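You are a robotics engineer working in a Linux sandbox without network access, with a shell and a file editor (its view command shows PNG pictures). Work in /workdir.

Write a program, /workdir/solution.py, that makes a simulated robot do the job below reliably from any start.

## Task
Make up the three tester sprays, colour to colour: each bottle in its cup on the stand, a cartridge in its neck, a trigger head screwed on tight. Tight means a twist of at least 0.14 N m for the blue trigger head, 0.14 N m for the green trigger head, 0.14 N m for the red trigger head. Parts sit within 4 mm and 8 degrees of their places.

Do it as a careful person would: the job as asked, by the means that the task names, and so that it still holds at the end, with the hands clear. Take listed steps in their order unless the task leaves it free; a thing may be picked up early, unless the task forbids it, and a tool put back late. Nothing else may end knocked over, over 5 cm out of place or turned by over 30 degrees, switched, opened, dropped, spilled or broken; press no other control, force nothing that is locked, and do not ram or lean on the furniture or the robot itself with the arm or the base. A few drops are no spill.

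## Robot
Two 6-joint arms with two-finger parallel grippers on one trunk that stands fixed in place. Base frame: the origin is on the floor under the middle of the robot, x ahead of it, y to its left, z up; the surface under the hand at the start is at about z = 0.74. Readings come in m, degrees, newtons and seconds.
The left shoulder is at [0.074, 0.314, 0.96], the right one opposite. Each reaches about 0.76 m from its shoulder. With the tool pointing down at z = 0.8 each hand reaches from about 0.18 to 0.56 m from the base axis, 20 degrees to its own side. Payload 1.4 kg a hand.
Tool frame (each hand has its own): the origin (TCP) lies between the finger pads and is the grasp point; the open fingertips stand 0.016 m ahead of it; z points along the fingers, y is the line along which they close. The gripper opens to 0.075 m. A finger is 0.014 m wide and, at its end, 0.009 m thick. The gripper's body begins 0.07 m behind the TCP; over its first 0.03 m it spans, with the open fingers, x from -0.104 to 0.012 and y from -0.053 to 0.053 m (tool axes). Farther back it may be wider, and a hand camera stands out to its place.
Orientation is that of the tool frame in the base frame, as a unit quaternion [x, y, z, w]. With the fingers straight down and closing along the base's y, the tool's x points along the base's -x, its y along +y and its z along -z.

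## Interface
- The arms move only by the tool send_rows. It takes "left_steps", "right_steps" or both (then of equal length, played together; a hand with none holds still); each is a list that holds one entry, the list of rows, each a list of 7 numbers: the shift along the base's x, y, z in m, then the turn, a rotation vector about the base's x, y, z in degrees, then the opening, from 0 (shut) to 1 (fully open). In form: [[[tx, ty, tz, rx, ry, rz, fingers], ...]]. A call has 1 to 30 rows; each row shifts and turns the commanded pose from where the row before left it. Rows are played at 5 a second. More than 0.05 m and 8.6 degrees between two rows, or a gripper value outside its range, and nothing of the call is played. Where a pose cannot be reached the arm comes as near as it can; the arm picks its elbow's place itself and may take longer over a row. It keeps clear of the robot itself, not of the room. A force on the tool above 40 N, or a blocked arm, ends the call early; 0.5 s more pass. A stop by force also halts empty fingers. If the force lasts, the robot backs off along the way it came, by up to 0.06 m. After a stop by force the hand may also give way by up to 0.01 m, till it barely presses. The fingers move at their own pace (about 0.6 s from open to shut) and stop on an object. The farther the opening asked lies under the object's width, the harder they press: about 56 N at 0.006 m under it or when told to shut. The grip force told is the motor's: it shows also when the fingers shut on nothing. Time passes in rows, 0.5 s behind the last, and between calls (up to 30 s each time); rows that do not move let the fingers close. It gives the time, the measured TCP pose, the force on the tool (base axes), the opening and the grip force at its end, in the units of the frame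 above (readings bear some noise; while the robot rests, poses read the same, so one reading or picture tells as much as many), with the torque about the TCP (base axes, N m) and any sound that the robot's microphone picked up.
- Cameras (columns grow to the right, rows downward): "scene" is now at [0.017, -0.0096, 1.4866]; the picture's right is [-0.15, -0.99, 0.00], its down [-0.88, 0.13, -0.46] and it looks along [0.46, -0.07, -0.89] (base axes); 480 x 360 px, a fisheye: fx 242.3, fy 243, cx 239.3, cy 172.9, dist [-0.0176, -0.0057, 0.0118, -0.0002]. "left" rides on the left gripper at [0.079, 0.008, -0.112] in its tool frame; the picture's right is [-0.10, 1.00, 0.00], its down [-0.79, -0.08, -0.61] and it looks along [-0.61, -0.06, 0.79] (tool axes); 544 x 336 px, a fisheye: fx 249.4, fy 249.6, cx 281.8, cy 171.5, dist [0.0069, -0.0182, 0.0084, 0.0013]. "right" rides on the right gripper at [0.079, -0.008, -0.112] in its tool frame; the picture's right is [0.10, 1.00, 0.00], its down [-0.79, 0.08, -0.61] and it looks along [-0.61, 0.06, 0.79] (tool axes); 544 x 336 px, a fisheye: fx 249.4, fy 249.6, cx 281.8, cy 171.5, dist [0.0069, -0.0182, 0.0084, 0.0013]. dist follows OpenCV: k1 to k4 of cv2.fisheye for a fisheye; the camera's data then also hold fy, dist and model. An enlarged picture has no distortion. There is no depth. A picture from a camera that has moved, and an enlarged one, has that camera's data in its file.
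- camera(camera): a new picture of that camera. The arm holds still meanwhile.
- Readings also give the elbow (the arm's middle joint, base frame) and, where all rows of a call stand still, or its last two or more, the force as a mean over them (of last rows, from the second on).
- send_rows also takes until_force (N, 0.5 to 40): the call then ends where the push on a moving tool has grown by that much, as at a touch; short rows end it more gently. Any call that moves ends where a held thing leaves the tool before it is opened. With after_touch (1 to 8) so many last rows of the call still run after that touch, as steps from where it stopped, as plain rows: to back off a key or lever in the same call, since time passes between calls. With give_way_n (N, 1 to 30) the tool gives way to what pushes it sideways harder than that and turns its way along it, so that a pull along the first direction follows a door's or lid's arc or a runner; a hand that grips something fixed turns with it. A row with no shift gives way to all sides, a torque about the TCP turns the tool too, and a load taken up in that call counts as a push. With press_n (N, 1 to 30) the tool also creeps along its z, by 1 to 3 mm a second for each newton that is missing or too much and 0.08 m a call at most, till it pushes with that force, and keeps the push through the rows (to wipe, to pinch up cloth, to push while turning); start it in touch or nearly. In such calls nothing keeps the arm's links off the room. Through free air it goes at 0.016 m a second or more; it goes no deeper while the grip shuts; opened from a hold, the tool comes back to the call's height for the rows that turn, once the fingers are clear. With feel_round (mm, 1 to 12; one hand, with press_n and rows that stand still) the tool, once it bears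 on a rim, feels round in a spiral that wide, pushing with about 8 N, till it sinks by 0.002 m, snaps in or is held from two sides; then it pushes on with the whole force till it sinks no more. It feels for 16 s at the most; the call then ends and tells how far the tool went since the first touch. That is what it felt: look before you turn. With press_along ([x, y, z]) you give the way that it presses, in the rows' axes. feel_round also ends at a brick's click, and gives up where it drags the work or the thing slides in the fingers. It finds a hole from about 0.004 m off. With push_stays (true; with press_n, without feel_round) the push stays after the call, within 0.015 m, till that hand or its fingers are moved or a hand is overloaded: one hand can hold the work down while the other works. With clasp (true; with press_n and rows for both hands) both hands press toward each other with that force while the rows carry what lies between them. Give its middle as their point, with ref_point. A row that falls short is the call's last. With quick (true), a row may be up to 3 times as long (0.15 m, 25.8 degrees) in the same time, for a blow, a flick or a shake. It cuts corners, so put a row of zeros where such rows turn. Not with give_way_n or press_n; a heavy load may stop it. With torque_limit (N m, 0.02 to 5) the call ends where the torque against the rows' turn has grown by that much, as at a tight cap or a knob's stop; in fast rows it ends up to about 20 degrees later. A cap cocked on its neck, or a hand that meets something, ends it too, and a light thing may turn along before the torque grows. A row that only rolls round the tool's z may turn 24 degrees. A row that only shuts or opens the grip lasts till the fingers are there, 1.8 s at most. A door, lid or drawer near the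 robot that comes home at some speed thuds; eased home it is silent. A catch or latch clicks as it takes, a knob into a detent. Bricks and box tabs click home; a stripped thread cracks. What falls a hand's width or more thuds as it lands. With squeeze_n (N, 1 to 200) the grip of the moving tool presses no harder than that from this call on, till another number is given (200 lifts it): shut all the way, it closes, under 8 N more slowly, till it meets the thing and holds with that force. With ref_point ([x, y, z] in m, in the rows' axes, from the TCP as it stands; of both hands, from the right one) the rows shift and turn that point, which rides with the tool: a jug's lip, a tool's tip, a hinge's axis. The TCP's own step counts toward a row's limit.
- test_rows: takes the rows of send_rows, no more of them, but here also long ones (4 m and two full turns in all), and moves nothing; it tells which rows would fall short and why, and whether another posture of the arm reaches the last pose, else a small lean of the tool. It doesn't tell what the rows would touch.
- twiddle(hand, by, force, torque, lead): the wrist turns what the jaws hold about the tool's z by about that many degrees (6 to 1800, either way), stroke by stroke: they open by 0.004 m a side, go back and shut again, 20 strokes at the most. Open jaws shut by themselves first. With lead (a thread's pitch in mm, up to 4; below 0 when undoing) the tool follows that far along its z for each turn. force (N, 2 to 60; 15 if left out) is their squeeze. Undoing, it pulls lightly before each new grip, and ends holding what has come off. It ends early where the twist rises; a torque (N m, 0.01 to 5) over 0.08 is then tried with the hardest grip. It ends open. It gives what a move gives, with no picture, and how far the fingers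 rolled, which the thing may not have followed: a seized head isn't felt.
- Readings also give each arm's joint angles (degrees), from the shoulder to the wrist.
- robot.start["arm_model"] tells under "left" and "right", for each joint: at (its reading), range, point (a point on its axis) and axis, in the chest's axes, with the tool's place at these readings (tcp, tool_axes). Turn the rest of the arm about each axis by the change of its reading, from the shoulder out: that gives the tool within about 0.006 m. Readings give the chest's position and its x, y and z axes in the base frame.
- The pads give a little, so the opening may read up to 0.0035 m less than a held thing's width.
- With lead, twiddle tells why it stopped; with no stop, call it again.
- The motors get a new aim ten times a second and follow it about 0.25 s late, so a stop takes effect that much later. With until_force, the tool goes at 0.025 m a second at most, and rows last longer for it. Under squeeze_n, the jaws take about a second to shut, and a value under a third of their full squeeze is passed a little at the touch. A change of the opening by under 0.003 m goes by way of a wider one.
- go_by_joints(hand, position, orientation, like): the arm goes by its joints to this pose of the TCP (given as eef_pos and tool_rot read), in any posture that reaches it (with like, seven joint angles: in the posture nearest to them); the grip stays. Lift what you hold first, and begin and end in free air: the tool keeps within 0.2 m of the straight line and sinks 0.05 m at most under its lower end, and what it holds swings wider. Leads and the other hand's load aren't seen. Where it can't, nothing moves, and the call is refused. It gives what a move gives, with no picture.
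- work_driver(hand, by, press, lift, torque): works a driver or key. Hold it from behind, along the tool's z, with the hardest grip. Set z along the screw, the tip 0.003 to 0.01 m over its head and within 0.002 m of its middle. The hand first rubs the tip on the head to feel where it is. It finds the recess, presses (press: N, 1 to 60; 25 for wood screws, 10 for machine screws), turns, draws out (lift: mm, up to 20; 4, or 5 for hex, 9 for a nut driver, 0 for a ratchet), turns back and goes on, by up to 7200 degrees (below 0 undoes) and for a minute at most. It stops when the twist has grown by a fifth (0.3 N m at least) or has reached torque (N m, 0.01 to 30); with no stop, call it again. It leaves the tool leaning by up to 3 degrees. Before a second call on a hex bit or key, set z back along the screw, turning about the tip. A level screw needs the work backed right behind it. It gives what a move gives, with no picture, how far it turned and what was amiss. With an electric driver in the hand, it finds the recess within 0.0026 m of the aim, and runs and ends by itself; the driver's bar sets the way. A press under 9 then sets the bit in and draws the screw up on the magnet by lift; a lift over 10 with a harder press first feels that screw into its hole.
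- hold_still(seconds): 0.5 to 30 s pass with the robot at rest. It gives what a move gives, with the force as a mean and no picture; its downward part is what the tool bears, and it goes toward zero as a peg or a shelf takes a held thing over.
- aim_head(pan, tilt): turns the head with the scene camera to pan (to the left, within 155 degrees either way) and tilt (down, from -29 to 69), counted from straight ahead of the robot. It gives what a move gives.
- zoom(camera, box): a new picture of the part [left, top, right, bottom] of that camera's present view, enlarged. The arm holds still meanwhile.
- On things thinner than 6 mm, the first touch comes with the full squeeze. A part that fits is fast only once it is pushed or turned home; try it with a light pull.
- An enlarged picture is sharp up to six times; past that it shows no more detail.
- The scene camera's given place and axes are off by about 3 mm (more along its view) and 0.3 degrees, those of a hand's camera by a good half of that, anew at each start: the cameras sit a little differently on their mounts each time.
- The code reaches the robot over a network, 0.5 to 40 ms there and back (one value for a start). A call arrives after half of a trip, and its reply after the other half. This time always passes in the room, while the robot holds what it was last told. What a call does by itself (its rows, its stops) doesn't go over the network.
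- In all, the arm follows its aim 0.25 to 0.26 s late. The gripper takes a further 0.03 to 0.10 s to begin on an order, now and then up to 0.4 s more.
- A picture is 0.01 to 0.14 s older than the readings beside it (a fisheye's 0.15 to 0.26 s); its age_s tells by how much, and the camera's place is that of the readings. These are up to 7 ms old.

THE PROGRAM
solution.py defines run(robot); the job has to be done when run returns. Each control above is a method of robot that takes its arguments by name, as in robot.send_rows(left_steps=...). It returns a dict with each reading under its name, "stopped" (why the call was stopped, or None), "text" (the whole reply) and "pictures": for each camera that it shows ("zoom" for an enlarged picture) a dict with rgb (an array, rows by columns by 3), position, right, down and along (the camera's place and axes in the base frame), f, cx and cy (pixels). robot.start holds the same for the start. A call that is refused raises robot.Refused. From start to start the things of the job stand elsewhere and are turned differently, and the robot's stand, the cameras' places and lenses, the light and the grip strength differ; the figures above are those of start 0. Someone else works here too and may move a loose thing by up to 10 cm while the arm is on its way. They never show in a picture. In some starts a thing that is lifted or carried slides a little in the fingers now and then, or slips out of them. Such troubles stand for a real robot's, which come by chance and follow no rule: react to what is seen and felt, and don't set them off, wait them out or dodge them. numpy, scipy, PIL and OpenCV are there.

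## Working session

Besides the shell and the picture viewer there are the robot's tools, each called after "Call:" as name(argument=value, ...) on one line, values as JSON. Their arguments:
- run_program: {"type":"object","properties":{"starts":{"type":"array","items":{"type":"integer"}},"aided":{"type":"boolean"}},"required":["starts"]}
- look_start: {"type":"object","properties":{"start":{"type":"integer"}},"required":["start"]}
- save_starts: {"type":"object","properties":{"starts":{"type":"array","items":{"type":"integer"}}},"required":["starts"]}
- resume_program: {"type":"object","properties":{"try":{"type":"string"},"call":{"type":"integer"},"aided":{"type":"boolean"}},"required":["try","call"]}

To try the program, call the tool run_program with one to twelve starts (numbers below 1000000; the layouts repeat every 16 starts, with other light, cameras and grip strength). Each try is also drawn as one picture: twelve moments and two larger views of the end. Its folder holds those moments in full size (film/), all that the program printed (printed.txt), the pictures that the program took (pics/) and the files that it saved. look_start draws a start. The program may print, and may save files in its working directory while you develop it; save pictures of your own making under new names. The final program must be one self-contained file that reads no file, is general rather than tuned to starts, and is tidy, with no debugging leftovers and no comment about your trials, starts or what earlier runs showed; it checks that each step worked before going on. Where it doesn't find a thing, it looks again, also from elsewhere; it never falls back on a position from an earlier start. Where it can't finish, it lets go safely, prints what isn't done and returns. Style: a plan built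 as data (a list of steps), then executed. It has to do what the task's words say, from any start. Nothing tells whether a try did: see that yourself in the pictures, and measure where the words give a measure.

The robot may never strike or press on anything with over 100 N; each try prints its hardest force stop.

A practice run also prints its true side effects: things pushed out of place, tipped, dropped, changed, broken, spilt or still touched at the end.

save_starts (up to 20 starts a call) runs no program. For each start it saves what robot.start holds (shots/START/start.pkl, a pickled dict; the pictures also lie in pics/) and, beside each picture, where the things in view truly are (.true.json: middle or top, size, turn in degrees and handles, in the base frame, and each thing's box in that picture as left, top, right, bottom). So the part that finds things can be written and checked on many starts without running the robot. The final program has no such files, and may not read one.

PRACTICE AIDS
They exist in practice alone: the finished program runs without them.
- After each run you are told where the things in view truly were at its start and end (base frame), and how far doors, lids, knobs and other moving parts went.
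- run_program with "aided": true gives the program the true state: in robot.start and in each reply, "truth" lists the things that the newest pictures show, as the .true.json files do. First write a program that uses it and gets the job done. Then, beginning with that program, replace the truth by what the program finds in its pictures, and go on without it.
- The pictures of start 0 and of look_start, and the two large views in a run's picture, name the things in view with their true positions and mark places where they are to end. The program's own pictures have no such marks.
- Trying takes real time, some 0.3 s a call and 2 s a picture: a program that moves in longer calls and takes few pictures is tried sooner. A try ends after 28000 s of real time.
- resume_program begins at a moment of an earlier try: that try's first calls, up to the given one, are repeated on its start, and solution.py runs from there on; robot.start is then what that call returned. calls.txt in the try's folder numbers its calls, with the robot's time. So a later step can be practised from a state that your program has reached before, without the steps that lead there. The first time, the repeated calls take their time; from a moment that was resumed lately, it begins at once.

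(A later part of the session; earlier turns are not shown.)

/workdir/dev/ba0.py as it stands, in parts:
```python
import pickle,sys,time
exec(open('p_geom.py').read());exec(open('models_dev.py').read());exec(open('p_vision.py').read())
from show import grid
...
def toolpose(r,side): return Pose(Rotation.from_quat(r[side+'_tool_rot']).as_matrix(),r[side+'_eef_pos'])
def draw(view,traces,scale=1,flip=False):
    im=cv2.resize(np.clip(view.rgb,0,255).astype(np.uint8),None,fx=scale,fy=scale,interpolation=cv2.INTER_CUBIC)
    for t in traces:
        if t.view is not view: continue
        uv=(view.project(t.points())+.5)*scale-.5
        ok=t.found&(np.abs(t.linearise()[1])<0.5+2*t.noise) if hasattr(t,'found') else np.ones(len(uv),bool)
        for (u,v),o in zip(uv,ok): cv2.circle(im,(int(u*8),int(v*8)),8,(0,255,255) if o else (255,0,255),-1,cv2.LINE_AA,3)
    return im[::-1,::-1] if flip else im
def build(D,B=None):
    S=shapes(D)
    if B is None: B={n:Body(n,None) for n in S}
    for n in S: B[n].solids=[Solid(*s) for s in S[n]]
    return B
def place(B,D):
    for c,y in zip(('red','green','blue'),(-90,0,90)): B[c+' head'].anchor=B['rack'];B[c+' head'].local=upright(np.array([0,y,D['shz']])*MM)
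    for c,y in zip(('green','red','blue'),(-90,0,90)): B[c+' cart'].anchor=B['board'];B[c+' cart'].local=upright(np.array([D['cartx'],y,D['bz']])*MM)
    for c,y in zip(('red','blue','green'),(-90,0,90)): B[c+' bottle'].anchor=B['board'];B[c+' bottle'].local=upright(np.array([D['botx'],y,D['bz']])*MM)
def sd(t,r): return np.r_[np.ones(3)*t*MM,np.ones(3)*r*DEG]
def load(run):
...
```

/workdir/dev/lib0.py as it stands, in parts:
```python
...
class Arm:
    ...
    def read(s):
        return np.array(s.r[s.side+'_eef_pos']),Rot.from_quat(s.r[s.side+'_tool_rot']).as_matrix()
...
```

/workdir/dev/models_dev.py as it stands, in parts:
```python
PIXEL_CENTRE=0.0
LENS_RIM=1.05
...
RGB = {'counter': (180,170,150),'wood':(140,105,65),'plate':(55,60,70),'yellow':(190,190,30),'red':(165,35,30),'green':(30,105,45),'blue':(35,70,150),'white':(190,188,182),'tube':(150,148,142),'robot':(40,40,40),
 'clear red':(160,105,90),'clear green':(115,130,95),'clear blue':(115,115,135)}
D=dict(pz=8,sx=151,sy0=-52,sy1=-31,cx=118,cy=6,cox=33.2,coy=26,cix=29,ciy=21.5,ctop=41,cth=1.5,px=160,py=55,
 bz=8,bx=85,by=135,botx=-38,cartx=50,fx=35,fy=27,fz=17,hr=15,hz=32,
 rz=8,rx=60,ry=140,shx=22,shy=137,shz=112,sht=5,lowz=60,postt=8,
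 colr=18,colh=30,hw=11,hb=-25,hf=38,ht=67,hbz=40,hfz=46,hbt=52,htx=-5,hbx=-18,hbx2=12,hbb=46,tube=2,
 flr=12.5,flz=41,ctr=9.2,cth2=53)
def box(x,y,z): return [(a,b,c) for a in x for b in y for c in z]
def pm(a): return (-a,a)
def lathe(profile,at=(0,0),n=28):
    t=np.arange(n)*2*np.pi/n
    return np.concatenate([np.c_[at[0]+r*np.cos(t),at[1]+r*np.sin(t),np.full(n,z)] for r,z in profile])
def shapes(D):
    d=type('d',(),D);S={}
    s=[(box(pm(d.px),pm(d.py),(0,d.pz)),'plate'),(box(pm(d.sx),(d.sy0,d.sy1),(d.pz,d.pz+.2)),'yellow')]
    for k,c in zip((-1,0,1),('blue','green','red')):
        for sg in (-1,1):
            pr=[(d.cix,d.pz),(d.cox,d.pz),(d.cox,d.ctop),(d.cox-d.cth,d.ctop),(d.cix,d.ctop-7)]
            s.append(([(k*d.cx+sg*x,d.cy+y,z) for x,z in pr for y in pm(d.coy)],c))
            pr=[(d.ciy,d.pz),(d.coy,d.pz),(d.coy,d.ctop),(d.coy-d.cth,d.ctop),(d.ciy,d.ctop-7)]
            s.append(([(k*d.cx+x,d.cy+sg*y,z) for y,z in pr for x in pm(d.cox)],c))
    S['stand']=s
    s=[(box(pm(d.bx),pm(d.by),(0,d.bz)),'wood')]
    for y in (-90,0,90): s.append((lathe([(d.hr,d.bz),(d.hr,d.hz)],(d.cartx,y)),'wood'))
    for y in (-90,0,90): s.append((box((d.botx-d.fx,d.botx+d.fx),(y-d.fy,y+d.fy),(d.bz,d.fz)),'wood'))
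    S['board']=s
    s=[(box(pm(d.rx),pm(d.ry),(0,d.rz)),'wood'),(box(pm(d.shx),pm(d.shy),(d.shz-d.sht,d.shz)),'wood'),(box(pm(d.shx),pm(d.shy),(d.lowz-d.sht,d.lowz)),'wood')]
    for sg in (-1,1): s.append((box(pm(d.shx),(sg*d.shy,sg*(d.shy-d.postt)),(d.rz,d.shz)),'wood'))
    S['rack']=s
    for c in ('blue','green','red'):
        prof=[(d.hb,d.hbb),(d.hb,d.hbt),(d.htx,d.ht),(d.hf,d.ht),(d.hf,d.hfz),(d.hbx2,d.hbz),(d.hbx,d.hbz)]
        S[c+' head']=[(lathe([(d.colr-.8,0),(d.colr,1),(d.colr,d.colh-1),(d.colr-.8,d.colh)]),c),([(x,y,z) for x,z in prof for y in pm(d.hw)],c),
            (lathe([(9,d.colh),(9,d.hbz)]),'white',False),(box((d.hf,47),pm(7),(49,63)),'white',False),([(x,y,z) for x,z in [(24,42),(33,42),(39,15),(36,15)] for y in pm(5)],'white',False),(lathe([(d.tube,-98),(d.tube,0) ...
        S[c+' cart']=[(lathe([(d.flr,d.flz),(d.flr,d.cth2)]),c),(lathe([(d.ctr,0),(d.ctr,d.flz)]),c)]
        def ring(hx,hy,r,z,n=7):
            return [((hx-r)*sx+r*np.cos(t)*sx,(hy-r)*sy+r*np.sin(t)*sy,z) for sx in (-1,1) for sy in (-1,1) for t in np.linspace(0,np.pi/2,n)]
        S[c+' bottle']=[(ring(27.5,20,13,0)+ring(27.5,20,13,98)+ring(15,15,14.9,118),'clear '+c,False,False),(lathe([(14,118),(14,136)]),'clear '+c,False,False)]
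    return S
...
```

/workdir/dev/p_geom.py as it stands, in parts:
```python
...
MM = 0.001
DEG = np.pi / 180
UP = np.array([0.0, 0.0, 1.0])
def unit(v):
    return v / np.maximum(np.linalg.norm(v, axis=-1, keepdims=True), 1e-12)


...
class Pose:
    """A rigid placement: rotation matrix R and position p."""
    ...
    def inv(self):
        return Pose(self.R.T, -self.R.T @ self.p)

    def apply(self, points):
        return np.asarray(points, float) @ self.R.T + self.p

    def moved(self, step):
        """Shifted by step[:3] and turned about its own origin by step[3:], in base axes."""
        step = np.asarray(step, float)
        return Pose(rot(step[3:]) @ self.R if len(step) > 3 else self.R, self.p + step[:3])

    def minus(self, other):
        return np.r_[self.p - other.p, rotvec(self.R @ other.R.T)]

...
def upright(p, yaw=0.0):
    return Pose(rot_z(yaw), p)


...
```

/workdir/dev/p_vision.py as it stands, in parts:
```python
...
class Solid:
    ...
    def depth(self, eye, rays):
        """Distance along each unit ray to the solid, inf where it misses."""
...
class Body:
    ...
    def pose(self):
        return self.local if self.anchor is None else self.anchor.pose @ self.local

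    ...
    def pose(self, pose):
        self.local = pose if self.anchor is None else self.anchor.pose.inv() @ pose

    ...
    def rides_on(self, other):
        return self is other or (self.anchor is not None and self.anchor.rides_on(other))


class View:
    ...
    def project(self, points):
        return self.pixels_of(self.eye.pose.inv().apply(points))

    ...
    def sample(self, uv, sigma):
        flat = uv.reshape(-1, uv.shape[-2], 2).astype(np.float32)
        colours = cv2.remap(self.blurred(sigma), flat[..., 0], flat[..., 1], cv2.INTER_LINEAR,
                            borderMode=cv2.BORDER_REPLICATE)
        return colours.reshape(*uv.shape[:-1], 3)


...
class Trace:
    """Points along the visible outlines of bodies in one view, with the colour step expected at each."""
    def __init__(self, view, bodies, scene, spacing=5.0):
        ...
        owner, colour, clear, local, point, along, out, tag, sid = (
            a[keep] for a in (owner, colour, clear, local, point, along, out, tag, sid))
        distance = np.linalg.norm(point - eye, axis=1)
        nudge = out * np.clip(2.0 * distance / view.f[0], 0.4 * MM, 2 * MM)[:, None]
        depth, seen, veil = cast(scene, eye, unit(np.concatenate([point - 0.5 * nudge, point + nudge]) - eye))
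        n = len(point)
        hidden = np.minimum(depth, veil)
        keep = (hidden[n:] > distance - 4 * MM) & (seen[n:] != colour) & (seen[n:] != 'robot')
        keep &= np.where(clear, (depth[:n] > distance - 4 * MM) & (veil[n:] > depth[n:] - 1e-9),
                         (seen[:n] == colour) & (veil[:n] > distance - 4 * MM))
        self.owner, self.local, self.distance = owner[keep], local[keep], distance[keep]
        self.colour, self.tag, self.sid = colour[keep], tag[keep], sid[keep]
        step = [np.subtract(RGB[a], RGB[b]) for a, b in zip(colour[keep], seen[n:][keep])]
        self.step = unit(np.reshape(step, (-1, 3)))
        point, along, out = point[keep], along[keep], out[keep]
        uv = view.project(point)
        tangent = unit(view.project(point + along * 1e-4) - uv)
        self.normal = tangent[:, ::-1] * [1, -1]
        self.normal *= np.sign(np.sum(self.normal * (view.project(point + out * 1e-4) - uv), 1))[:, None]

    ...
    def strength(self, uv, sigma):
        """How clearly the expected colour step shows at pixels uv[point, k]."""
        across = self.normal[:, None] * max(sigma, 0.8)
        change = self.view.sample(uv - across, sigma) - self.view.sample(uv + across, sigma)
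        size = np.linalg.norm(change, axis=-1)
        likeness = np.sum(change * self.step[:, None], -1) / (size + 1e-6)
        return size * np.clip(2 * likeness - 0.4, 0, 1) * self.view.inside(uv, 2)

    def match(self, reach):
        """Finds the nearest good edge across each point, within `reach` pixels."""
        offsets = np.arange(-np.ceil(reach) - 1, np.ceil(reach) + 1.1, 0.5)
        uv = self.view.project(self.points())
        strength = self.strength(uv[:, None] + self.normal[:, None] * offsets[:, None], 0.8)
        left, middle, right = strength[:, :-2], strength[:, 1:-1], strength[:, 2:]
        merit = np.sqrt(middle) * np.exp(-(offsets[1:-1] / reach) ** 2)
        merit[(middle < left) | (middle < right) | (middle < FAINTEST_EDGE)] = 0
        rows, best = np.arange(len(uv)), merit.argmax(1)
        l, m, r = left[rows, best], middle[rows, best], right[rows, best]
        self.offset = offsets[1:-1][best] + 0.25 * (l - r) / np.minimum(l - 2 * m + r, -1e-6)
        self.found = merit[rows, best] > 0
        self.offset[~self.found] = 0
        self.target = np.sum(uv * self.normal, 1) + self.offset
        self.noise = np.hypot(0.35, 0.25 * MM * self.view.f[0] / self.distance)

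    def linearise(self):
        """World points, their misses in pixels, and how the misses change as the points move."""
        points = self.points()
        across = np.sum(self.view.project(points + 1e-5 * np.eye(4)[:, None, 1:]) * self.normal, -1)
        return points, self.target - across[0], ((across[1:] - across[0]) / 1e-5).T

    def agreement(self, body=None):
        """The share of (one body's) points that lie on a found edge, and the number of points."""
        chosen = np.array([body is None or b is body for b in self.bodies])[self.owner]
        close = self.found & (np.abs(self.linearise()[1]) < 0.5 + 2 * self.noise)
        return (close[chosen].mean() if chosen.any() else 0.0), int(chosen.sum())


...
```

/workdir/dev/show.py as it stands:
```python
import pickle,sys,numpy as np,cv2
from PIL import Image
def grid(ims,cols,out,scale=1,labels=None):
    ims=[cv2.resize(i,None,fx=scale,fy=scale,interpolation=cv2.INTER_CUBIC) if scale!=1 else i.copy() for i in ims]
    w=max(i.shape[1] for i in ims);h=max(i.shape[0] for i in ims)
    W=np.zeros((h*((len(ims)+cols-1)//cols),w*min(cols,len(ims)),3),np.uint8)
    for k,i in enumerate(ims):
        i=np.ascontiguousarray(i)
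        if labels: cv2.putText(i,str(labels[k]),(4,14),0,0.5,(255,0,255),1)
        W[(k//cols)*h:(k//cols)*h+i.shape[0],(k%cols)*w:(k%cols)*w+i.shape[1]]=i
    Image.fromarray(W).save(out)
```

View /tmp/a.png

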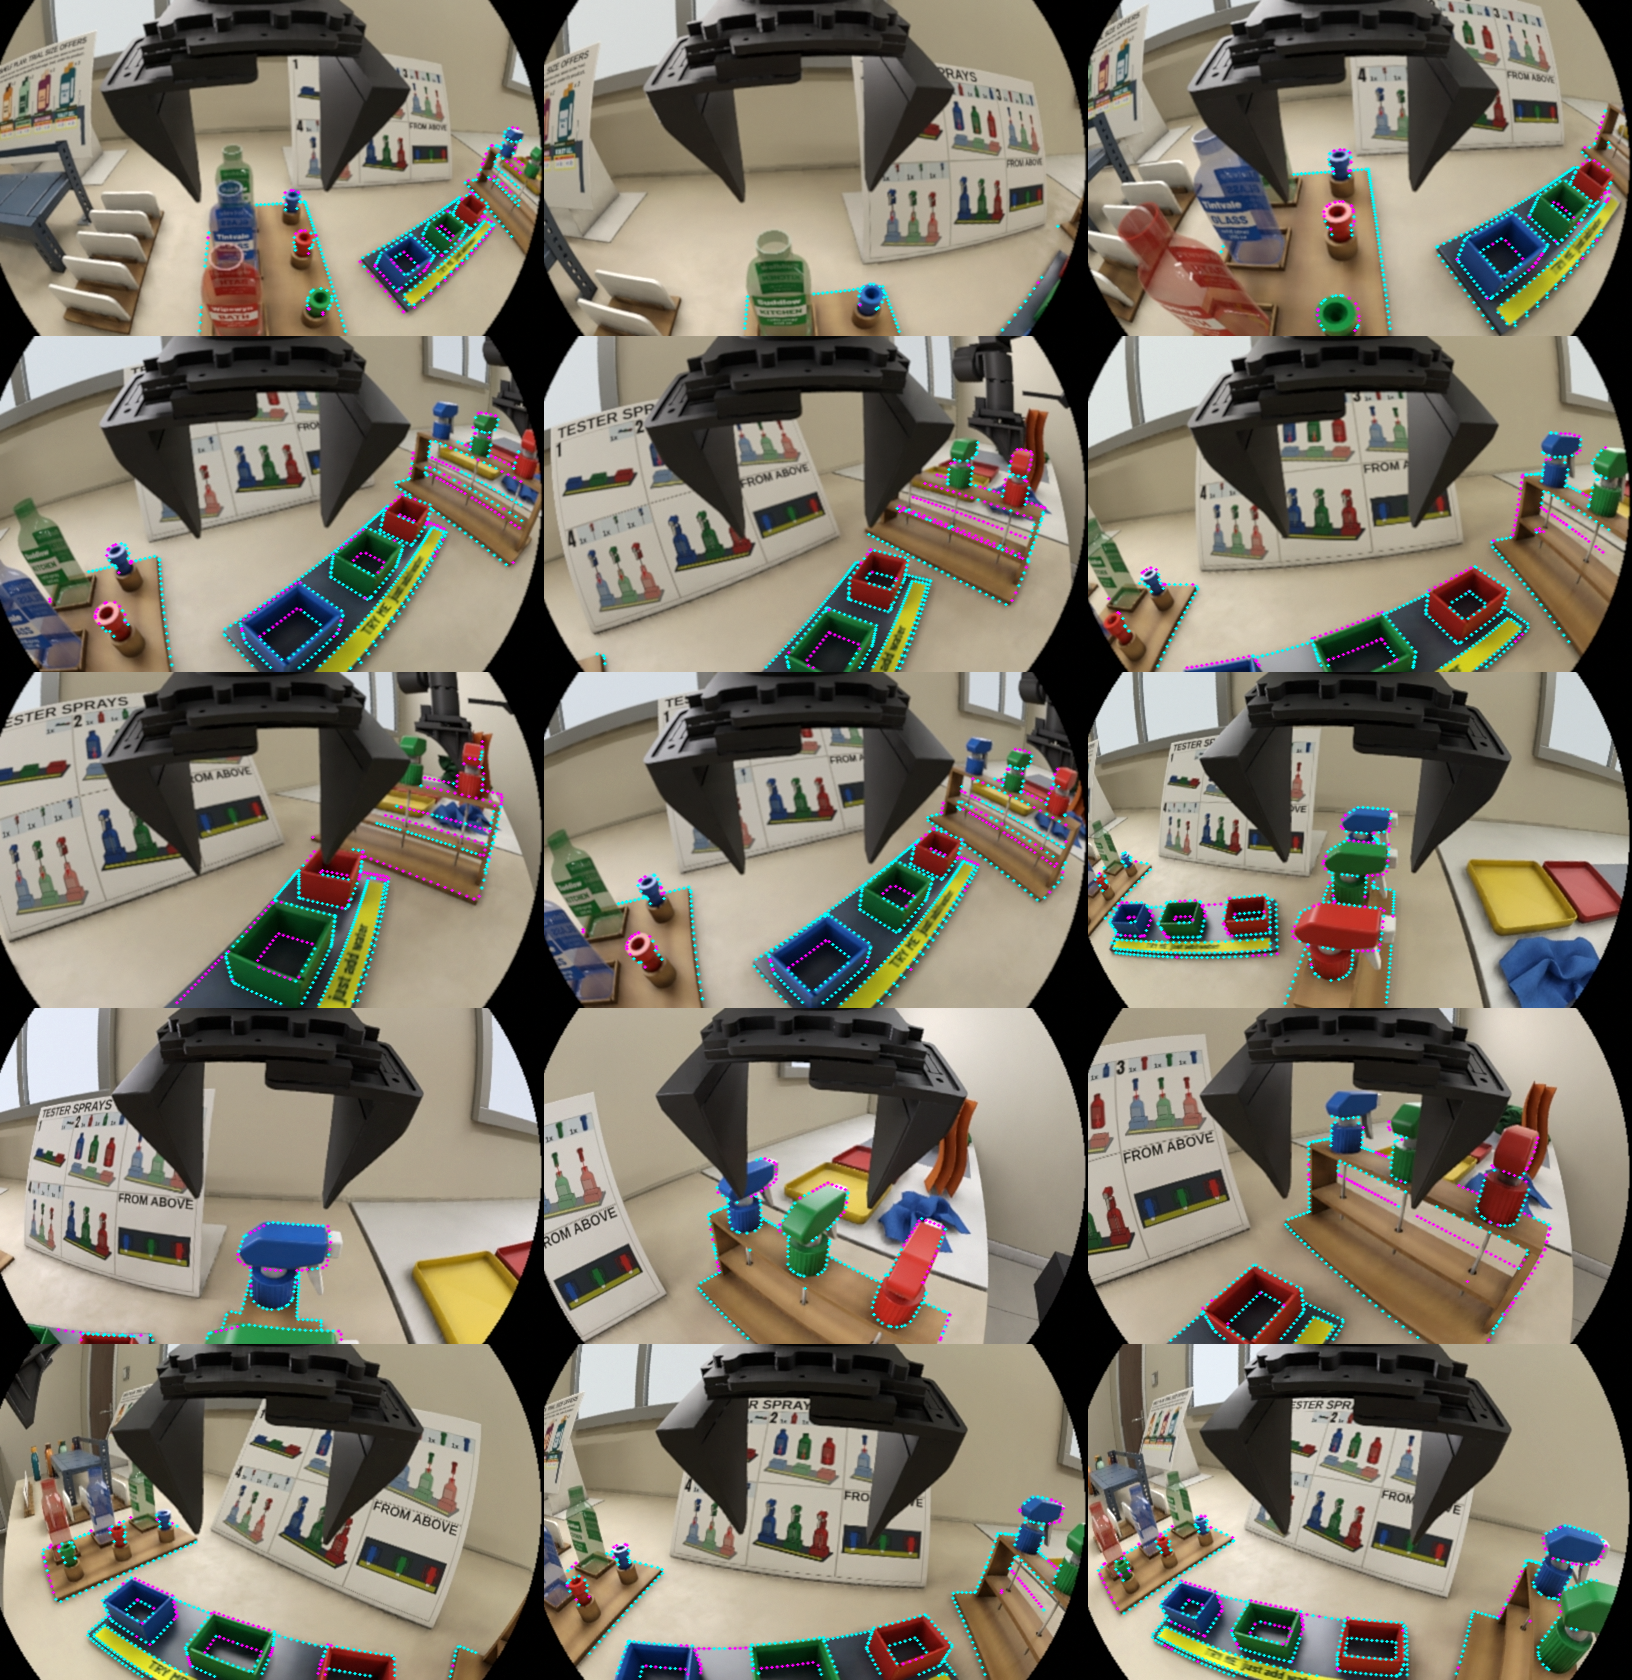

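```bash
cd /workdir/dev; python3 - <<'E'
s=open('models_dev.py').read()
s=s.replace("'clear red':(160,105,90),'clear green':(115,130,95),'clear blue':(115,115,135)","'clear red':(165,65,65),'clear green':(65,120,70),'clear blue':(70,90,160)")
s=s.replace("lowz=60","lowz=52").replace("flr=12.5,","botr=13,both=98,botsh=118,bothx=27.5,bothy=20,neckr=14,bottop=136,flr=12.5,")
s=s.replace("[(ring(27.5,20,13,0)+ring(27.5,20,13,98)+ring(15,15,14.9,118),'clear '+c,False,False),(lathe([(14,118),(14,136)]),'clear '+c,False,False)]","[(ring(d.bothx,d.bothy,d.botr,0)+ring(d.bothx,d.bothy,d.botr,d.both)+ring(15,15,14.9,d.botsh),'clear '+c,True,False),(lathe([(d.neckr,d.botsh),(d.neckr,d.bottop)]),'clear '+c,True,False)]")
s=s.replace("[(x,y,z) for x,z in prof for y in pm(d.hw)]","bevel(prof,d.hw,d.hbev)").replace("hw=11,","hw=11,hbev=1.5,")
s=s.replace("def shapes(D):","""def bevel(prof,w,b):
    P=np.array(prof,float);e=unit(np.roll(P,-1,0)-P);n=e[:,::-1]*[1,-1]
    if np.sum(n*(P.mean(0)-P))<0: n=-n
    m=np.roll(n,1,0);Q=P+b*(n+m)/(1+np.sum(n*m,1))[:,None]
    return [(x,y,z) for A,ww in ((Q+b*n,w-b),(Q,w)) if 0 for x,z in A for y in pm(ww)]+[(x,y,z) for A,ww in ((Q-b*n,w-b),(Q-b*m,w-b),(Q,w)) for x,z in A for y in pm(ww)]
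def shapes(D):""")
open('models_dev.py','w').write(s)
E
cat > ba1.py <<'E'
exec(open('ba0.py').read().split("if __name__")[0])
def adjust(G,B,D,keys,freebodies,iters,placefn,reach=(4,3,2,2),extra_prior={}):
    D0=dict(D);glob=np.zeros(6) # zoom cx,cy, fish cx,cy, bias zoom, bias fish
    for it in range(iters):
        S0=shapes(D)
        dS={}
        for k in keys:
            E=dict(D);E[k]+=0.01;S1=shapes(E)
            dS[k]={n:[(np.array(a[0],float)-np.array(b[0],float))/0.01*MM for a,b in zip(S1[n],S0[n])] for n in S0}
        things=list(freebodies)+[g['eye'] for g in G]
        N=len(keys)+6+6*len(things);H=np.zeros((N,N));b=np.zeros(N);ag=[]
        for i,k in enumerate(keys): w=1/extra_prior.get(k,3.)**2;H[i,i]+=w;b[i]+=(D0[k]-D[k])*w
        o=len(keys);H[o:o+6,o:o+6]+=np.eye(6)/1.**2;b[o:o+6]-=glob;o+=6
        for j,t in enumerate(things):
            s=freebodies.get(t,sd(20,5));H[o+6*j:o+6*j+6,o+6*j:o+6*j+6]+=np.diag(1/s**2)
        for g in G:
            BB=g.get('B',B)
            bodies=[x for x in BB.values() if any(s.traced for s in x.solids)];scene=list(BB.values())+g['extra'];g['traces']=[]
            for v in g['views']:
                t=Trace(v,bodies,scene,4)
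                if not len(t.local): continue
                t.match(reach[min(it,len(reach)-1)]*max(1,(v.f[0]/250)**.5));g['traces'].append(t)
                P,miss,sl=t.linearise();J=np.zeros((len(P),N));ag.append(t.agreement()[0])
                for bi,body in enumerate(bodies):
                    sn=getattr(body,'shape',body.name)
                    for si in np.unique(t.sid[t.owner==bi]):
                        m=(t.owner==bi)&(t.sid==si);tg=t.tag[m];ia,ib,sh=tg[:,0].astype(int),tg[:,1].astype(int),tg[:,2:]
                        for i,k in enumerate(keys):
                            d=dS[k][sn][si]
                            if np.abs(d).max()>0: J[m,i]=np.sum(((d[ia]*(1-sh)+d[ib]*sh)@body.pose.R.T)*sl[m],1)
                uv=v.project(P)+t.normal*t.offset[:,None]
                li=v.sample((uv-2*t.normal)[:,None],0.8)[:,0].sum(1);lo=v.sample((uv+2*t.normal)[:,None],0.8)[:,0].sum(1)
                z=0 if v.dist is None else 1
                J[:,len(keys)+2*z:len(keys)+2*z+2]=t.normal;J[:,len(keys)+4+z]=(li-lo)/(li+lo+1)
                miss=miss-J[:,len(keys):o]@glob
                for j,th in enumerate(things):
                    sg=np.array([x.rides_on(th) for x in bodies],float)[t.owner]-g['eye'].rides_on(th)
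                    if sg.any(): J[:,o+6*j:o+6*j+6]=sg[:,None]*np.c_[sl,np.cross(P-th.pose.p,sl)]
                w=t.found/(1+(miss/(t.noise*max(1.5,4-it)))**2)**2/t.noise**2/6
                H+=J.T@(J*w[:,None]);b+=J.T@(miss*w)
        x=np.linalg.solve(H,b);C=np.sqrt(np.diag(np.linalg.inv(H)))
        for i,k in enumerate(keys): D[k]+=x[i]
        glob+=x[len(keys):o]
        for j,th in enumerate(things): th.pose=th.pose.moved(x[o+6*j:o+6*j+6])
        placefn();print(it,np.mean(ag).round(3),glob)
    print(', '.join(f'{k}={D[k]:.1f}({C[i]:.1f})' for i,k in enumerate(keys)))
if __name__=='__main__':
    B=build(D);place(B,D)
    B['stand'].pose=upright([0.442,0.005,0.74],-72);B['board'].pose=upright([0.453,0.316,0.74],-90);B['rack'].pose=upright([0.457,-0.265,0.74],-95)
    G=load('005_start4')
    for g,p in zip(G,pickle.load(open('eyes.pkl','rb'))): g['eye'].pose=p
    flat=np.array([3*MM,3*MM,1e-6,1e-6,1e-6,DEG])
    fb={B['board']:flat,B['rack']:flat}
    for c in ('red','green','blue'):
        fb[B[c+' head']]=np.array([MM,MM,MM,DEG,DEG,DEG])*.5;fb[B[c+' cart']]=flat/3;fb[B[c+' bottle']]=flat/3
    keys=[k for k in D if k not in('tube','botx','fx','fy','fz')]
    adjust(G,B,D,keys,fb,7,lambda:build(D,B),extra_prior=dict(px=.2,py=.2,bx=.2,by=.2,rx=.2,ry=.2,ctop=.4,hz=.4,shz=.4,ht=.4,cth2=.4,bottop=.4))
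    for n,b in B.items(): print(n,b.local.p/MM,round(b.local.yaw,2),round(b.local.lean,2))
    pickle.dump(([g['eye'].pose for g in G],D,{n:b.pose for n,b in B.items()}),open('ba1.pkl','wb'))
    Z=[(g,v) for g in G for v in g['views'][1:] if g['cam']!='scene']
    grid([draw(v,g['traces'],1,True) for g,v in Z]+[draw(G[0]['views'][k],G[0]['traces'],1.13) for k in (5,6)],3,'/tmp/a.png')
E
time python3 ba1.py
```

```text
0 0.743 [-0.4  -0.37 -0.25 -0.4   0.65  0.81]
1 0.776 [-0.45 -0.45 -0.3  -0.49  0.78  1.02]
2 0.803 [-0.43 -0.37 -0.3  -0.48  0.82  1.09]
3 0.814 [-0.39 -0.29 -0.28 -0.46  0.83  1.11]
4 0.814 [-0.36 -0.25 -0.28 -0.45  0.83  1.12]
5 0.814 [-0.36 -0.25 -0.28 -0.45  0.83  1.13]
6 0.819 [-0.36 -0.25 -0.28 -0.45  0.82  1.13]
pz=9.0(0.1), sx=150.0(0.2), sy0=-51.1(0.1), sy1=-31.4(0.1), cx=118.0(0.1), cy=5.9(0.1), cox=33.3(0.0), coy=25.7(0.0), cix=28.8(0.1), ciy=20.9(0.1), ctop=40.7(0.1), cth=2.4(0.1), px=160.0(0.1), py=55.0(0.1), bz=7.2(0.3), bx=85.1(0.1), by=135.0(0.1), cartx=49.9(2.7), hr=14.7(1.6), hz=32.0(0.4), rz=7.0(0.2), rx=60.2(0.1), ry=140.1(0.1), shx=21.9(0.1), shy=135.6(0.1), shz=111.8(0.2), sht=5.9(0.1), lowz=48.5(0.1), postt=8.0(0.2), colr=18.1(0.0), colh=29.5(0.2), hw=11.8(0.1), hbev=1.6(0.2), hb=-24.3(0.2), hf=36.4(0.2), ht=67.0(0.2), hbz=40.6(0.2), hfz=49.3(0.3), hbt=53.7(0.4), htx=-9.4(0.3), hbx=-19.5(0.4), hbx2=11.9(0.9), hbb=48.6(0.7), botr=14.7(0.9), both=94.9(1.0), botsh=117.2(1.6), bothx=27.2(0.3), bothy=20.8(0.4), neckr=12.8(0.8), bottop=136.0(0.4), flr=12.2(0.1), flz=41.2(0.4), ctr=9.7(0.1), cth2=52.4(0.2)
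stand [442.   5. 740.] -72.0 0.0
board [453.3  316.12 740.  ] -90.25 0.0
rack [ 456.27 -265.07  740.  ] -95.11 0.0
blue head [ -0.26  90.11 111.39] 0.29 0.31
blue cart [49.76 90.6   8.  ] -0.02 0.0
blue bottle [-38.22   0.61   8.  ] 0.96 0.0
green head [ -0.32   0.07 111.39] 0.0 0.33
green cart [ 49.94 -89.04   8.  ] 0.0 0.0
green bottle [-37.98  90.17   8.  ] 0.18 0.0
red head [ -0.27 -89.73 111.42] 0.3 0.45
red cart [49.8   0.82  8.  ] 0.0 0.0
red bottle [-39.13 -89.43   8.  ] -0.19 0.0
real	0m19.777s
user	0m33.823s
sys	0m0.563s
```

View /tmp/a.png

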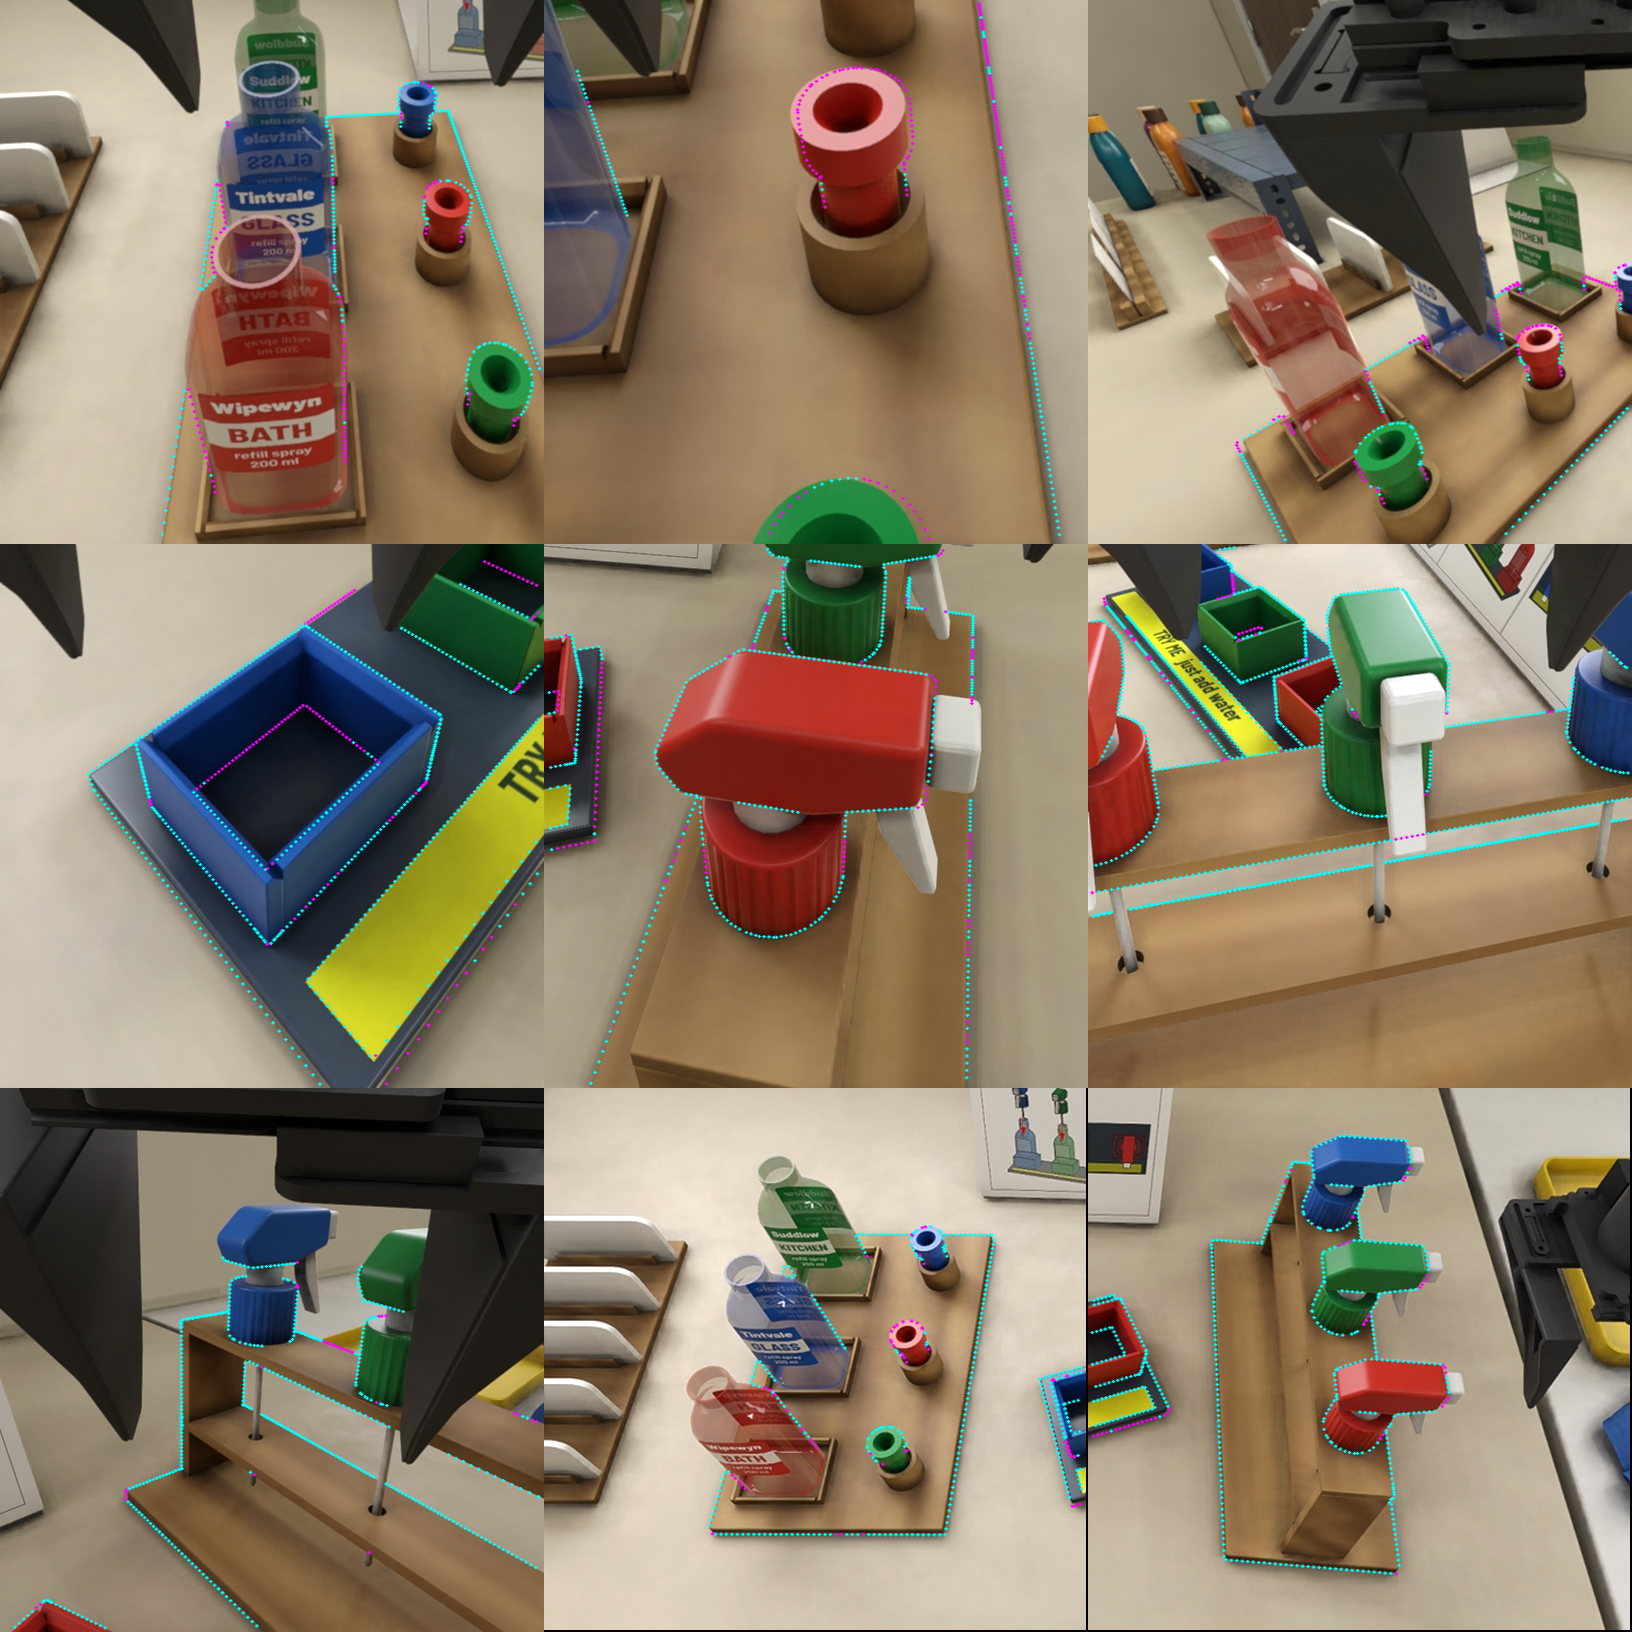

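```bash
cd /workdir/dev; python3 - <<'E'
s=open('p_vision.py').read()
s=s.replace("(veil[n:] > depth[n:] - 1e-9)","(veil[n:] >= depth[n:])")
s=s.replace("""        step = [np.subtract(RGB[a], RGB[b]) for a, b in zip(colour[keep], seen[n:][keep])]
        self.step = unit(np.reshape(step, (-1, 3)))
""","""        step = [np.subtract(RGB[a], RGB[b]) + SHEEN.get(a, 0) * np.array([[0], [0.5], [1]])
                for a, b in zip(colour[keep], seen[n:][keep])]
        self.step = unit(np.reshape(step, (-1, 3, 3)))
""")
s=s.replace("likeness = np.sum(change * self.step[:, None], -1) / (size + 1e-6)","likeness = (change @ self.step.transpose(0, 2, 1)).max(-1) / (size + 1e-6)")
s=s.replace("""        self.offset[~self.found] = 0
""","""        self.offset[~self.found] = 0
        sides = uv[:, None] + self.normal[:, None] * (self.offset[:, None] + [-2, 2])[..., None]
        inner, outer = self.view.sample(sides, 0.8).sum(-1).T
        self.offset -= BLOOM * (inner - outer) / (inner + outer + 1)
""")
open('p_vision.py','w').write(s)
s=open('models_dev.py').read()
s=s.replace("PIXEL_CENTRE=0.0","PIXEL_CENTRE=-0.5\nBLOOM=0.9\nSHEEN={'red':110,'green':90,'blue':110}")
s=s.replace("def box(","D.update(pz=9.0, sx=150.0, sy0=-51.1, sy1=-31.4, cx=118.0, cy=5.9, cox=33.3, coy=25.7, cix=28.8, ciy=20.9, ctop=40.7, cth=2.4, shx=21.9, shy=135.6,  sht=5.9, lowz=48.5, colh=29.5, hw=11.8, hbev=1.6, hb=-24.3, hf=36.4, ht=67.0, hbz=40.6, hfz=49.3, hbt=53.7, htx=-9.4, hbx=-19.5, hbx2=11.9, hbb=48.6)\ndef box(",1)
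open('models_dev.py','w').write(s)
E
sed -i 's/^    grid(\[draw(v,g\[.traces.\],1,True) for g,v in Z\].*/    grid([draw(v,g["traces"],1,True) for g,v in Z[:3]]+[draw(G[0]["views"][5],G[0]["traces"],1.13)]+[draw(G[k]["views"][0],G[k]["traces"],1,True) for k in (3,4)],3,"\/tmp\/a.png")/' ba1.py
python3 ba1.py | tail -15
cat > p_kin.py <<'E'
# ---------------------------------------------------------------- the arm's geometry

class Chain:
    """One arm's six joints, from the robot's own description. Angles are in degrees."""

    def __init__(self, model, chest):
        moving = [k for k, (low, high) in enumerate(model['range']) if high > low]
        self.moving = moving
        self.at, self.limits = np.array(model['at'])[moving], np.array(model['range'])[moving]
        self.points = np.array(model['point'])[moving] + chest
        self.axes = unit(np.array(model['axis'])[moving])
        tool = Rotation.from_matrix(np.array(model['tool_axes']).T).as_matrix()
        self.tool = Pose(tool, np.array(model['tcp']) + chest)

    def forward(self, angles):
        """The tool's pose, and a point and the axis of each joint."""
        turns = Rotation.from_rotvec(self.axes * ((angles - self.at) * DEG)[:, None]).as_matrix()
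        link, points, axes = Pose(), [], []
        for turn, point, axis in zip(turns, self.points, self.axes):
            points.append(link.apply(point))
            axes.append(link.R @ axis)
            link = link @ Pose(turn, point - turn @ point)
        return link @ self.tool, np.array(points), np.array(axes)

    def jacobian(self, angles):
        tool, points, axes = self.forward(angles)
        return tool, np.c_[np.cross(axes, tool.p - points), axes].T * DEG

    def sag(self, angles):
        """The torque of the arm's own weight at each joint, in N m."""
        tool, points, axes = self.forward(angles)
        centres = [(points[1] + points[2]) / 2, (points[2] + points[3]) / 2, points[4], tool.apply([-0.04, 0, -0.1])]
        torque = np.zeros(6)
        for centre, mass, last in zip(centres, (1.4, 1.0, 0.8, 0.7), (2, 3, 4, 6)):
            torque[:last] += np.sum(np.cross(centre - points, -9.81 * mass * UP) * axes, 1)[:last]
        return torque


E
cat > kin1.py <<'E'
exec(open('ba0.py').read().split("if __name__")[0]);exec(open('p_kin.py').read())
st=pickle.load(open('../shots/4/start.pkl','rb'))
G=load('005_start4');eyes,D,BP=pickle.load(open('ba1.pkl','rb'))
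for side in ('left','right'):
    ch=Chain(st['arm_model'][side],np.array(st['chest position']))
    dat=[]
    for g,e in zip(G,eyes):
        if g['cam']!=side: continue
        q=np.array(g['last'][side+'_joint angles'])[ch.moving];tp=toolpose(g['last'],side)
        dat.append((q,tp,tp.inv()@g['read'],e,g['i']))
    print(np.array([ch.forward(d[0])[0].minus(d[1])/sd(1,1) for d in dat]).std(0), dat[0][2].p*1000)
    for name,pr in [('off',[3]*6+[1e-3]*6+[1.5]*3+[.15]*3+[1e-3]*6),('off+comp',[3]*6+[1]*6+[1.5]*3+[.15]*3+[1e-3]*6),('off+comp+base',[3]*6+[1]*6+[1.5]*3+[.15]*3+[2]*3+[.3]*3)]:
        def res(x):
            r=[]
            for q,tp,m,e,i in dat:
                t=ch.forward(q+x[:6]+x[6:12]*ch.sag(q))[0]@ch.forward(q)[0].inv()@tp
                t=Pose().moved(x[18:24]*sd(1,1))@t
                c=t@m.moved(x[12:18]*sd(1,1))
                r.append((e@m.inv()).minus(c@m.inv())/sd(1,1))
            return np.array(r)
        s=least_squares(lambda x:np.r_[(res(x)/[1,1,1,.3,.3,.3]).ravel(),x/pr],np.zeros(24),loss='soft_l1')
        print(side,name,s.x[:6],s.x[6:12],s.x[12:18],s.x[18:],'\n   rms',res(s.x).std(0))
    for d,r in zip(dat,res(s.x)): print(d[4],d[0],ch.sag(d[0])[3:],r)
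E
python3 kin1.py
```

```text
5 0.867 [ 0.21  0.14  0.22  0.04 -0.2   0.25]
6 0.868 [ 0.21  0.17  0.22  0.05 -0.22  0.24]
pz=9.0(0.1), sx=149.9(0.2), sy0=-51.1(0.1), sy1=-31.4(0.1), cx=118.0(0.1), cy=5.8(0.1), cox=33.3(0.0), coy=25.7(0.0), cix=28.9(0.1), ciy=20.9(0.1), ctop=40.7(0.1), cth=2.1(0.1), px=159.9(0.1), py=54.9(0.1), bz=7.9(0.3), bx=85.0(0.1), by=135.4(0.1), cartx=49.5(2.5), hr=14.1(1.3), hz=32.0(0.4), rz=7.1(0.2), rx=60.1(0.1), ry=140.0(0.1), shx=21.9(0.1), shy=135.5(0.1), shz=111.8(0.1), sht=5.9(0.1), lowz=48.4(0.1), postt=8.0(0.2), colr=18.1(0.0), colh=29.2(0.2), hw=11.8(0.1), hbev=1.4(0.2), hb=-24.1(0.2), hf=35.6(0.2), ht=67.0(0.2), hbz=40.7(0.2), hfz=49.0(0.3), hbt=53.7(0.4), htx=-9.2(0.3), hbx=-19.4(0.3), hbx2=11.8(0.9), hbb=48.7(0.6), botr=11.0(0.4), both=95.6(0.4), botsh=115.8(0.5), bothx=26.9(0.1), bothy=19.2(0.1), neckr=13.2(0.1), bottop=135.7(0.2), flr=12.2(0.1), flz=41.5(0.3), ctr=9.5(0.1), cth2=52.9(0.2)
stand [442.   5. 740.] -72.0 0.0
board [452.12 316.03 740.  ] -90.19 0.0
rack [ 456.22 -264.92  740.  ] -95.07 0.0
blue head [ -0.13  90.12 111.37] -0.14 0.15
blue cart [49.78 91.39  8.  ] -0.01 0.0
blue bottle [-38.     1.47   8.  ] 0.51 0.0
green head [ -0.13   0.17 111.36] -0.13 0.08
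green cart [ 49.51 -88.32   8.  ] -0.0 0.0
green bottle [-37.95  91.19   8.  ] 1.04 0.0
red head [ -0.12 -89.64 111.47] 0.22 0.24
red cart [49.42  1.63  8.  ] -0.01 0.0
red bottle [-38.53 -88.5    8.  ] -0.82 0.0
[0.26 0.29 0.28 0.04 0.07 0.05] [  79.42    7.87 -112.79]
left off [-1.35  3.35 -3.17  4.32  0.5   0.47] [-0. -0.  0.  0. -0.  0.] [-2.04 -1.24 -1.24  0.24  0.09  0.02] [ 0. -0.  0.  0.  0. -0.] 
   rms [1.72 4.82 2.71 0.75 0.32 0.31]
left off+comp [-1.31  4.67 -3.94  3.81  0.36  0.49] [-0.   -0.12  0.05  0.94 -0.13  0.  ] [-0.63 -0.62 -0.65  0.11  0.01  0.01] [ 0.  0.  0.  0.  0. -0.] 
   rms [1.9  4.75 2.13 0.74 0.37 0.32]
left off+comp+base [-0.38 -0.1   0.45  3.07  0.58  1.62] [-0.    0.03  0.09  0.47 -0.07  0.  ] [ 0.63 -0.06  0.01  0.02  0.02 -0.  ] [17.93  2.31 -0.21  0.15 -0.04 -0.25] 
   rms [0.98 1.35 1.33 0.74 0.24 0.31]
7 [ -6.7  -8.1 115.7  46.5  86.1  -6.8] [ 0.93  0.02 -0.  ] [-0.07 -0.13 -0.02 -0.72 -0.23 -0.06]
9 [ -5.3   7.6 103.4  40.7  86.5  -5.1] [ 0.98  0.02 -0.  ] [-0.51 -0.25  0.98 -0.5  -0.16  0.01]
10 [-4.4 25.1 82.3 41.6 86.9 -4.5] [ 1.04  0.02 -0.  ] [ 2.04 -0.32  2.31 -0.65  0.14 -0.49]
11 [  8.8  25.7  76.5  56.2 104.2  35.1] [ 0.83 -0.09 -0.  ] [ 0.4  -1.03  1.78 -0.25  0.17  0.12]
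12 [ 10.   12.9 115.5  29.2  95.6  10.3] [ 0.85 -0.04  0.  ] [ 0.53  2.43 -1.24  0.07 -0.08  0.53]
14 [ 22.5  19.7 103.3  45.5 112.1  64.7] [ 0.6  -0.14 -0.  ] [ 0.26  0.07  0.39  0.14 -0.23 -0.02]
16 [ 27.7  15.8 108.7  27.6  95.3   7.8] [ 0.97 -0.03  0.  ] [ 0.68  2.57 -0.94  0.1   0.09  0.42]
17 [ 27.4  26.5 106.3  26.6  93.4   7.4] [ 0.81 -0.02  0.  ] [ 0.64  0.21  1.17  0.29  0.15 -0.01]
19 [37.2 26.4 89.9 28.1 91.3  1.1] [ 1.13 -0.01  0.  ] [ 0.69  2.22 -0.32  0.01 -0.33  0.37]
20 [43.  43.5 63.3 31.5 90.  -0.6] [ 1.24 -0.    0.  ] [ 0.61  2.61  0.24  0.15 -0.29  0.26]
21 [ 42.4  34.8  78.5  39.  111.4  35.3] [ 0.96 -0.13 -0.  ] [-2.07 -0.81 -1.1   0.04  0.05 -0.62]
22 [ 33.   31.1  80.9  39.1  68.6 -35.9] [0.99 0.13 0.  ] [-0.37 -0.26 -1.47  0.03  0.11  0.15]
23 [36.9 32.  96.9 14.8 88.8 -0.8] [ 1.14  0.01 -0.  ] [-0.38 -1.61  2.7   2.62 -0.51 -0.2 ]
24 [31.3 26.  81.8 64.7 92.4 19.9] [ 0.48 -0.01 -0.  ] [-1.04 -0.41 -0.87 -0.1  -0.08 -0.32]
25 [ 28.   16.2 108.1  28.4  93.5   7.6] [ 0.96 -0.02 -0.  ] [-1.49 -0.1  -1.44 -0.03  0.43 -0.09]
[0.2  0.24 0.23 0.06 0.09 0.06] [  79.15   -7.99 -111.71]
right off [-0.55  1.72 -1.65  2.37  0.01  1.14] [-0. -0.  0.  0. -0.  0.] [ 0.57 -0.12 -0.49 -0.32  0.25  0.  ] [ 0.  0.  0. -0.  0.  0.] 
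   rms [1.11 2.85 1.27 0.23 0.22 0.27]
right off+comp [-0.49  2.1  -3.53  1.93 -0.09  1.17] [-0.   -0.05  0.33  0.66  0.37  0.  ] [ 0.04 -0.51  0.18 -0.21  0.04  0.01] [ 0.  0.  0. -0.  0.  0.] 
   rms [1.28 2.65 0.79 0.24 0.2  0.27]
right off+comp+base [-0.5  -0.81 -0.29  1.54  0.04  1.39] [0.   0.06 0.17 0.46 0.31 0.  ] [ 0.75 -1.29 -0.28 -0.22  0.05  0.02] [ 3.    0.02 -0.05 -0.11  0.26  0.25] 
   rms [0.62 1.39 0.59 0.24 0.12 0.27]
26 [ -6.6  -5.6 105.9  56.   88.1  -6.7] [0.88 0.01 0.  ] [-0.29 -1.5  -0.25  0.1   0.11  0.01]
27 [  5.6  -5.6 111.3  48.8  91.4   4.5] [ 0.92 -0.01 -0.  ] [-0.03 -0.99  0.23  0.28 -0.01  0.  ]
29 [ 5.1  9.3 99.6 42.8 91.4  4.4] [ 0.98 -0.01 -0.  ] [ 0.54  1.91  0.18  0.39 -0.04  0.24]
30 [ 4.3 22.7 83.5 39.8 91.4  4.2] [ 1.1  -0.01 -0.  ] [-0.32  2.15  1.27  0.56  0.01  0.09]
31 [-10.8  20.1  85.9  68.7  61.5 -78.8] [ 0.44  0.19 -0.  ] [-0.51  0.37  0.1  -0.06  0.   -0.19]
33 [ 18.   20.   85.4  67.1 118.1  75.7] [ 0.5  -0.19 -0.  ] [ 0.62 -0.45  0.05 -0.11 -0.15 -0.04]
34 [ 26.6  27.2  74.5  75.2 118.7  85.1] [ 0.39 -0.19 -0.  ] [-0.07 -0.07  0.4   0.33 -0.32  0.2 ]
35 [ 26.5  27.2  92.5  52.5 118.9  75.5] [ 0.5 -0.2 -0. ] [-0.53  0.65  0.14 -0.1   0.07 -0.11]
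37 [28.3 18.7 95.2 39.  95.6  8.8] [ 0.95 -0.04  0.  ] [ 0.56 -2.27 -1.32 -0.3   0.06 -0.62]
38 [37.  26.6 89.2 30.7 91.3  1.3] [ 1.09 -0.01  0.  ] [ 1.18 -1.69  0.39 -0.24  0.05 -0.4 ]
39 [48.7 33.9 72.5 32.4 91.7  2.3] [ 1.23 -0.01 -0.  ] [ 1.19 -0.77 -0.13  0.09 -0.28  0.23]
40 [ 42.6  33.8  78.1  39.9 111.7  35.7] [ 0.97 -0.14 -0.  ] [-0.73  1.83 -0.06 -0.13  0.    0.3 ]
41 [ 33.3  31.   80.8  39.2  68.6 -35.3] [0.99 0.13 0.  ] [ 0.13 -0.01 -0.9  -0.1   0.04 -0.08]
42 [29.  18.5 93.5 37.7 93.   6.6] [ 1.02 -0.02 -0.  ] [-0.66  1.66 -0.35 -0.03 -0.03  0.42]
```

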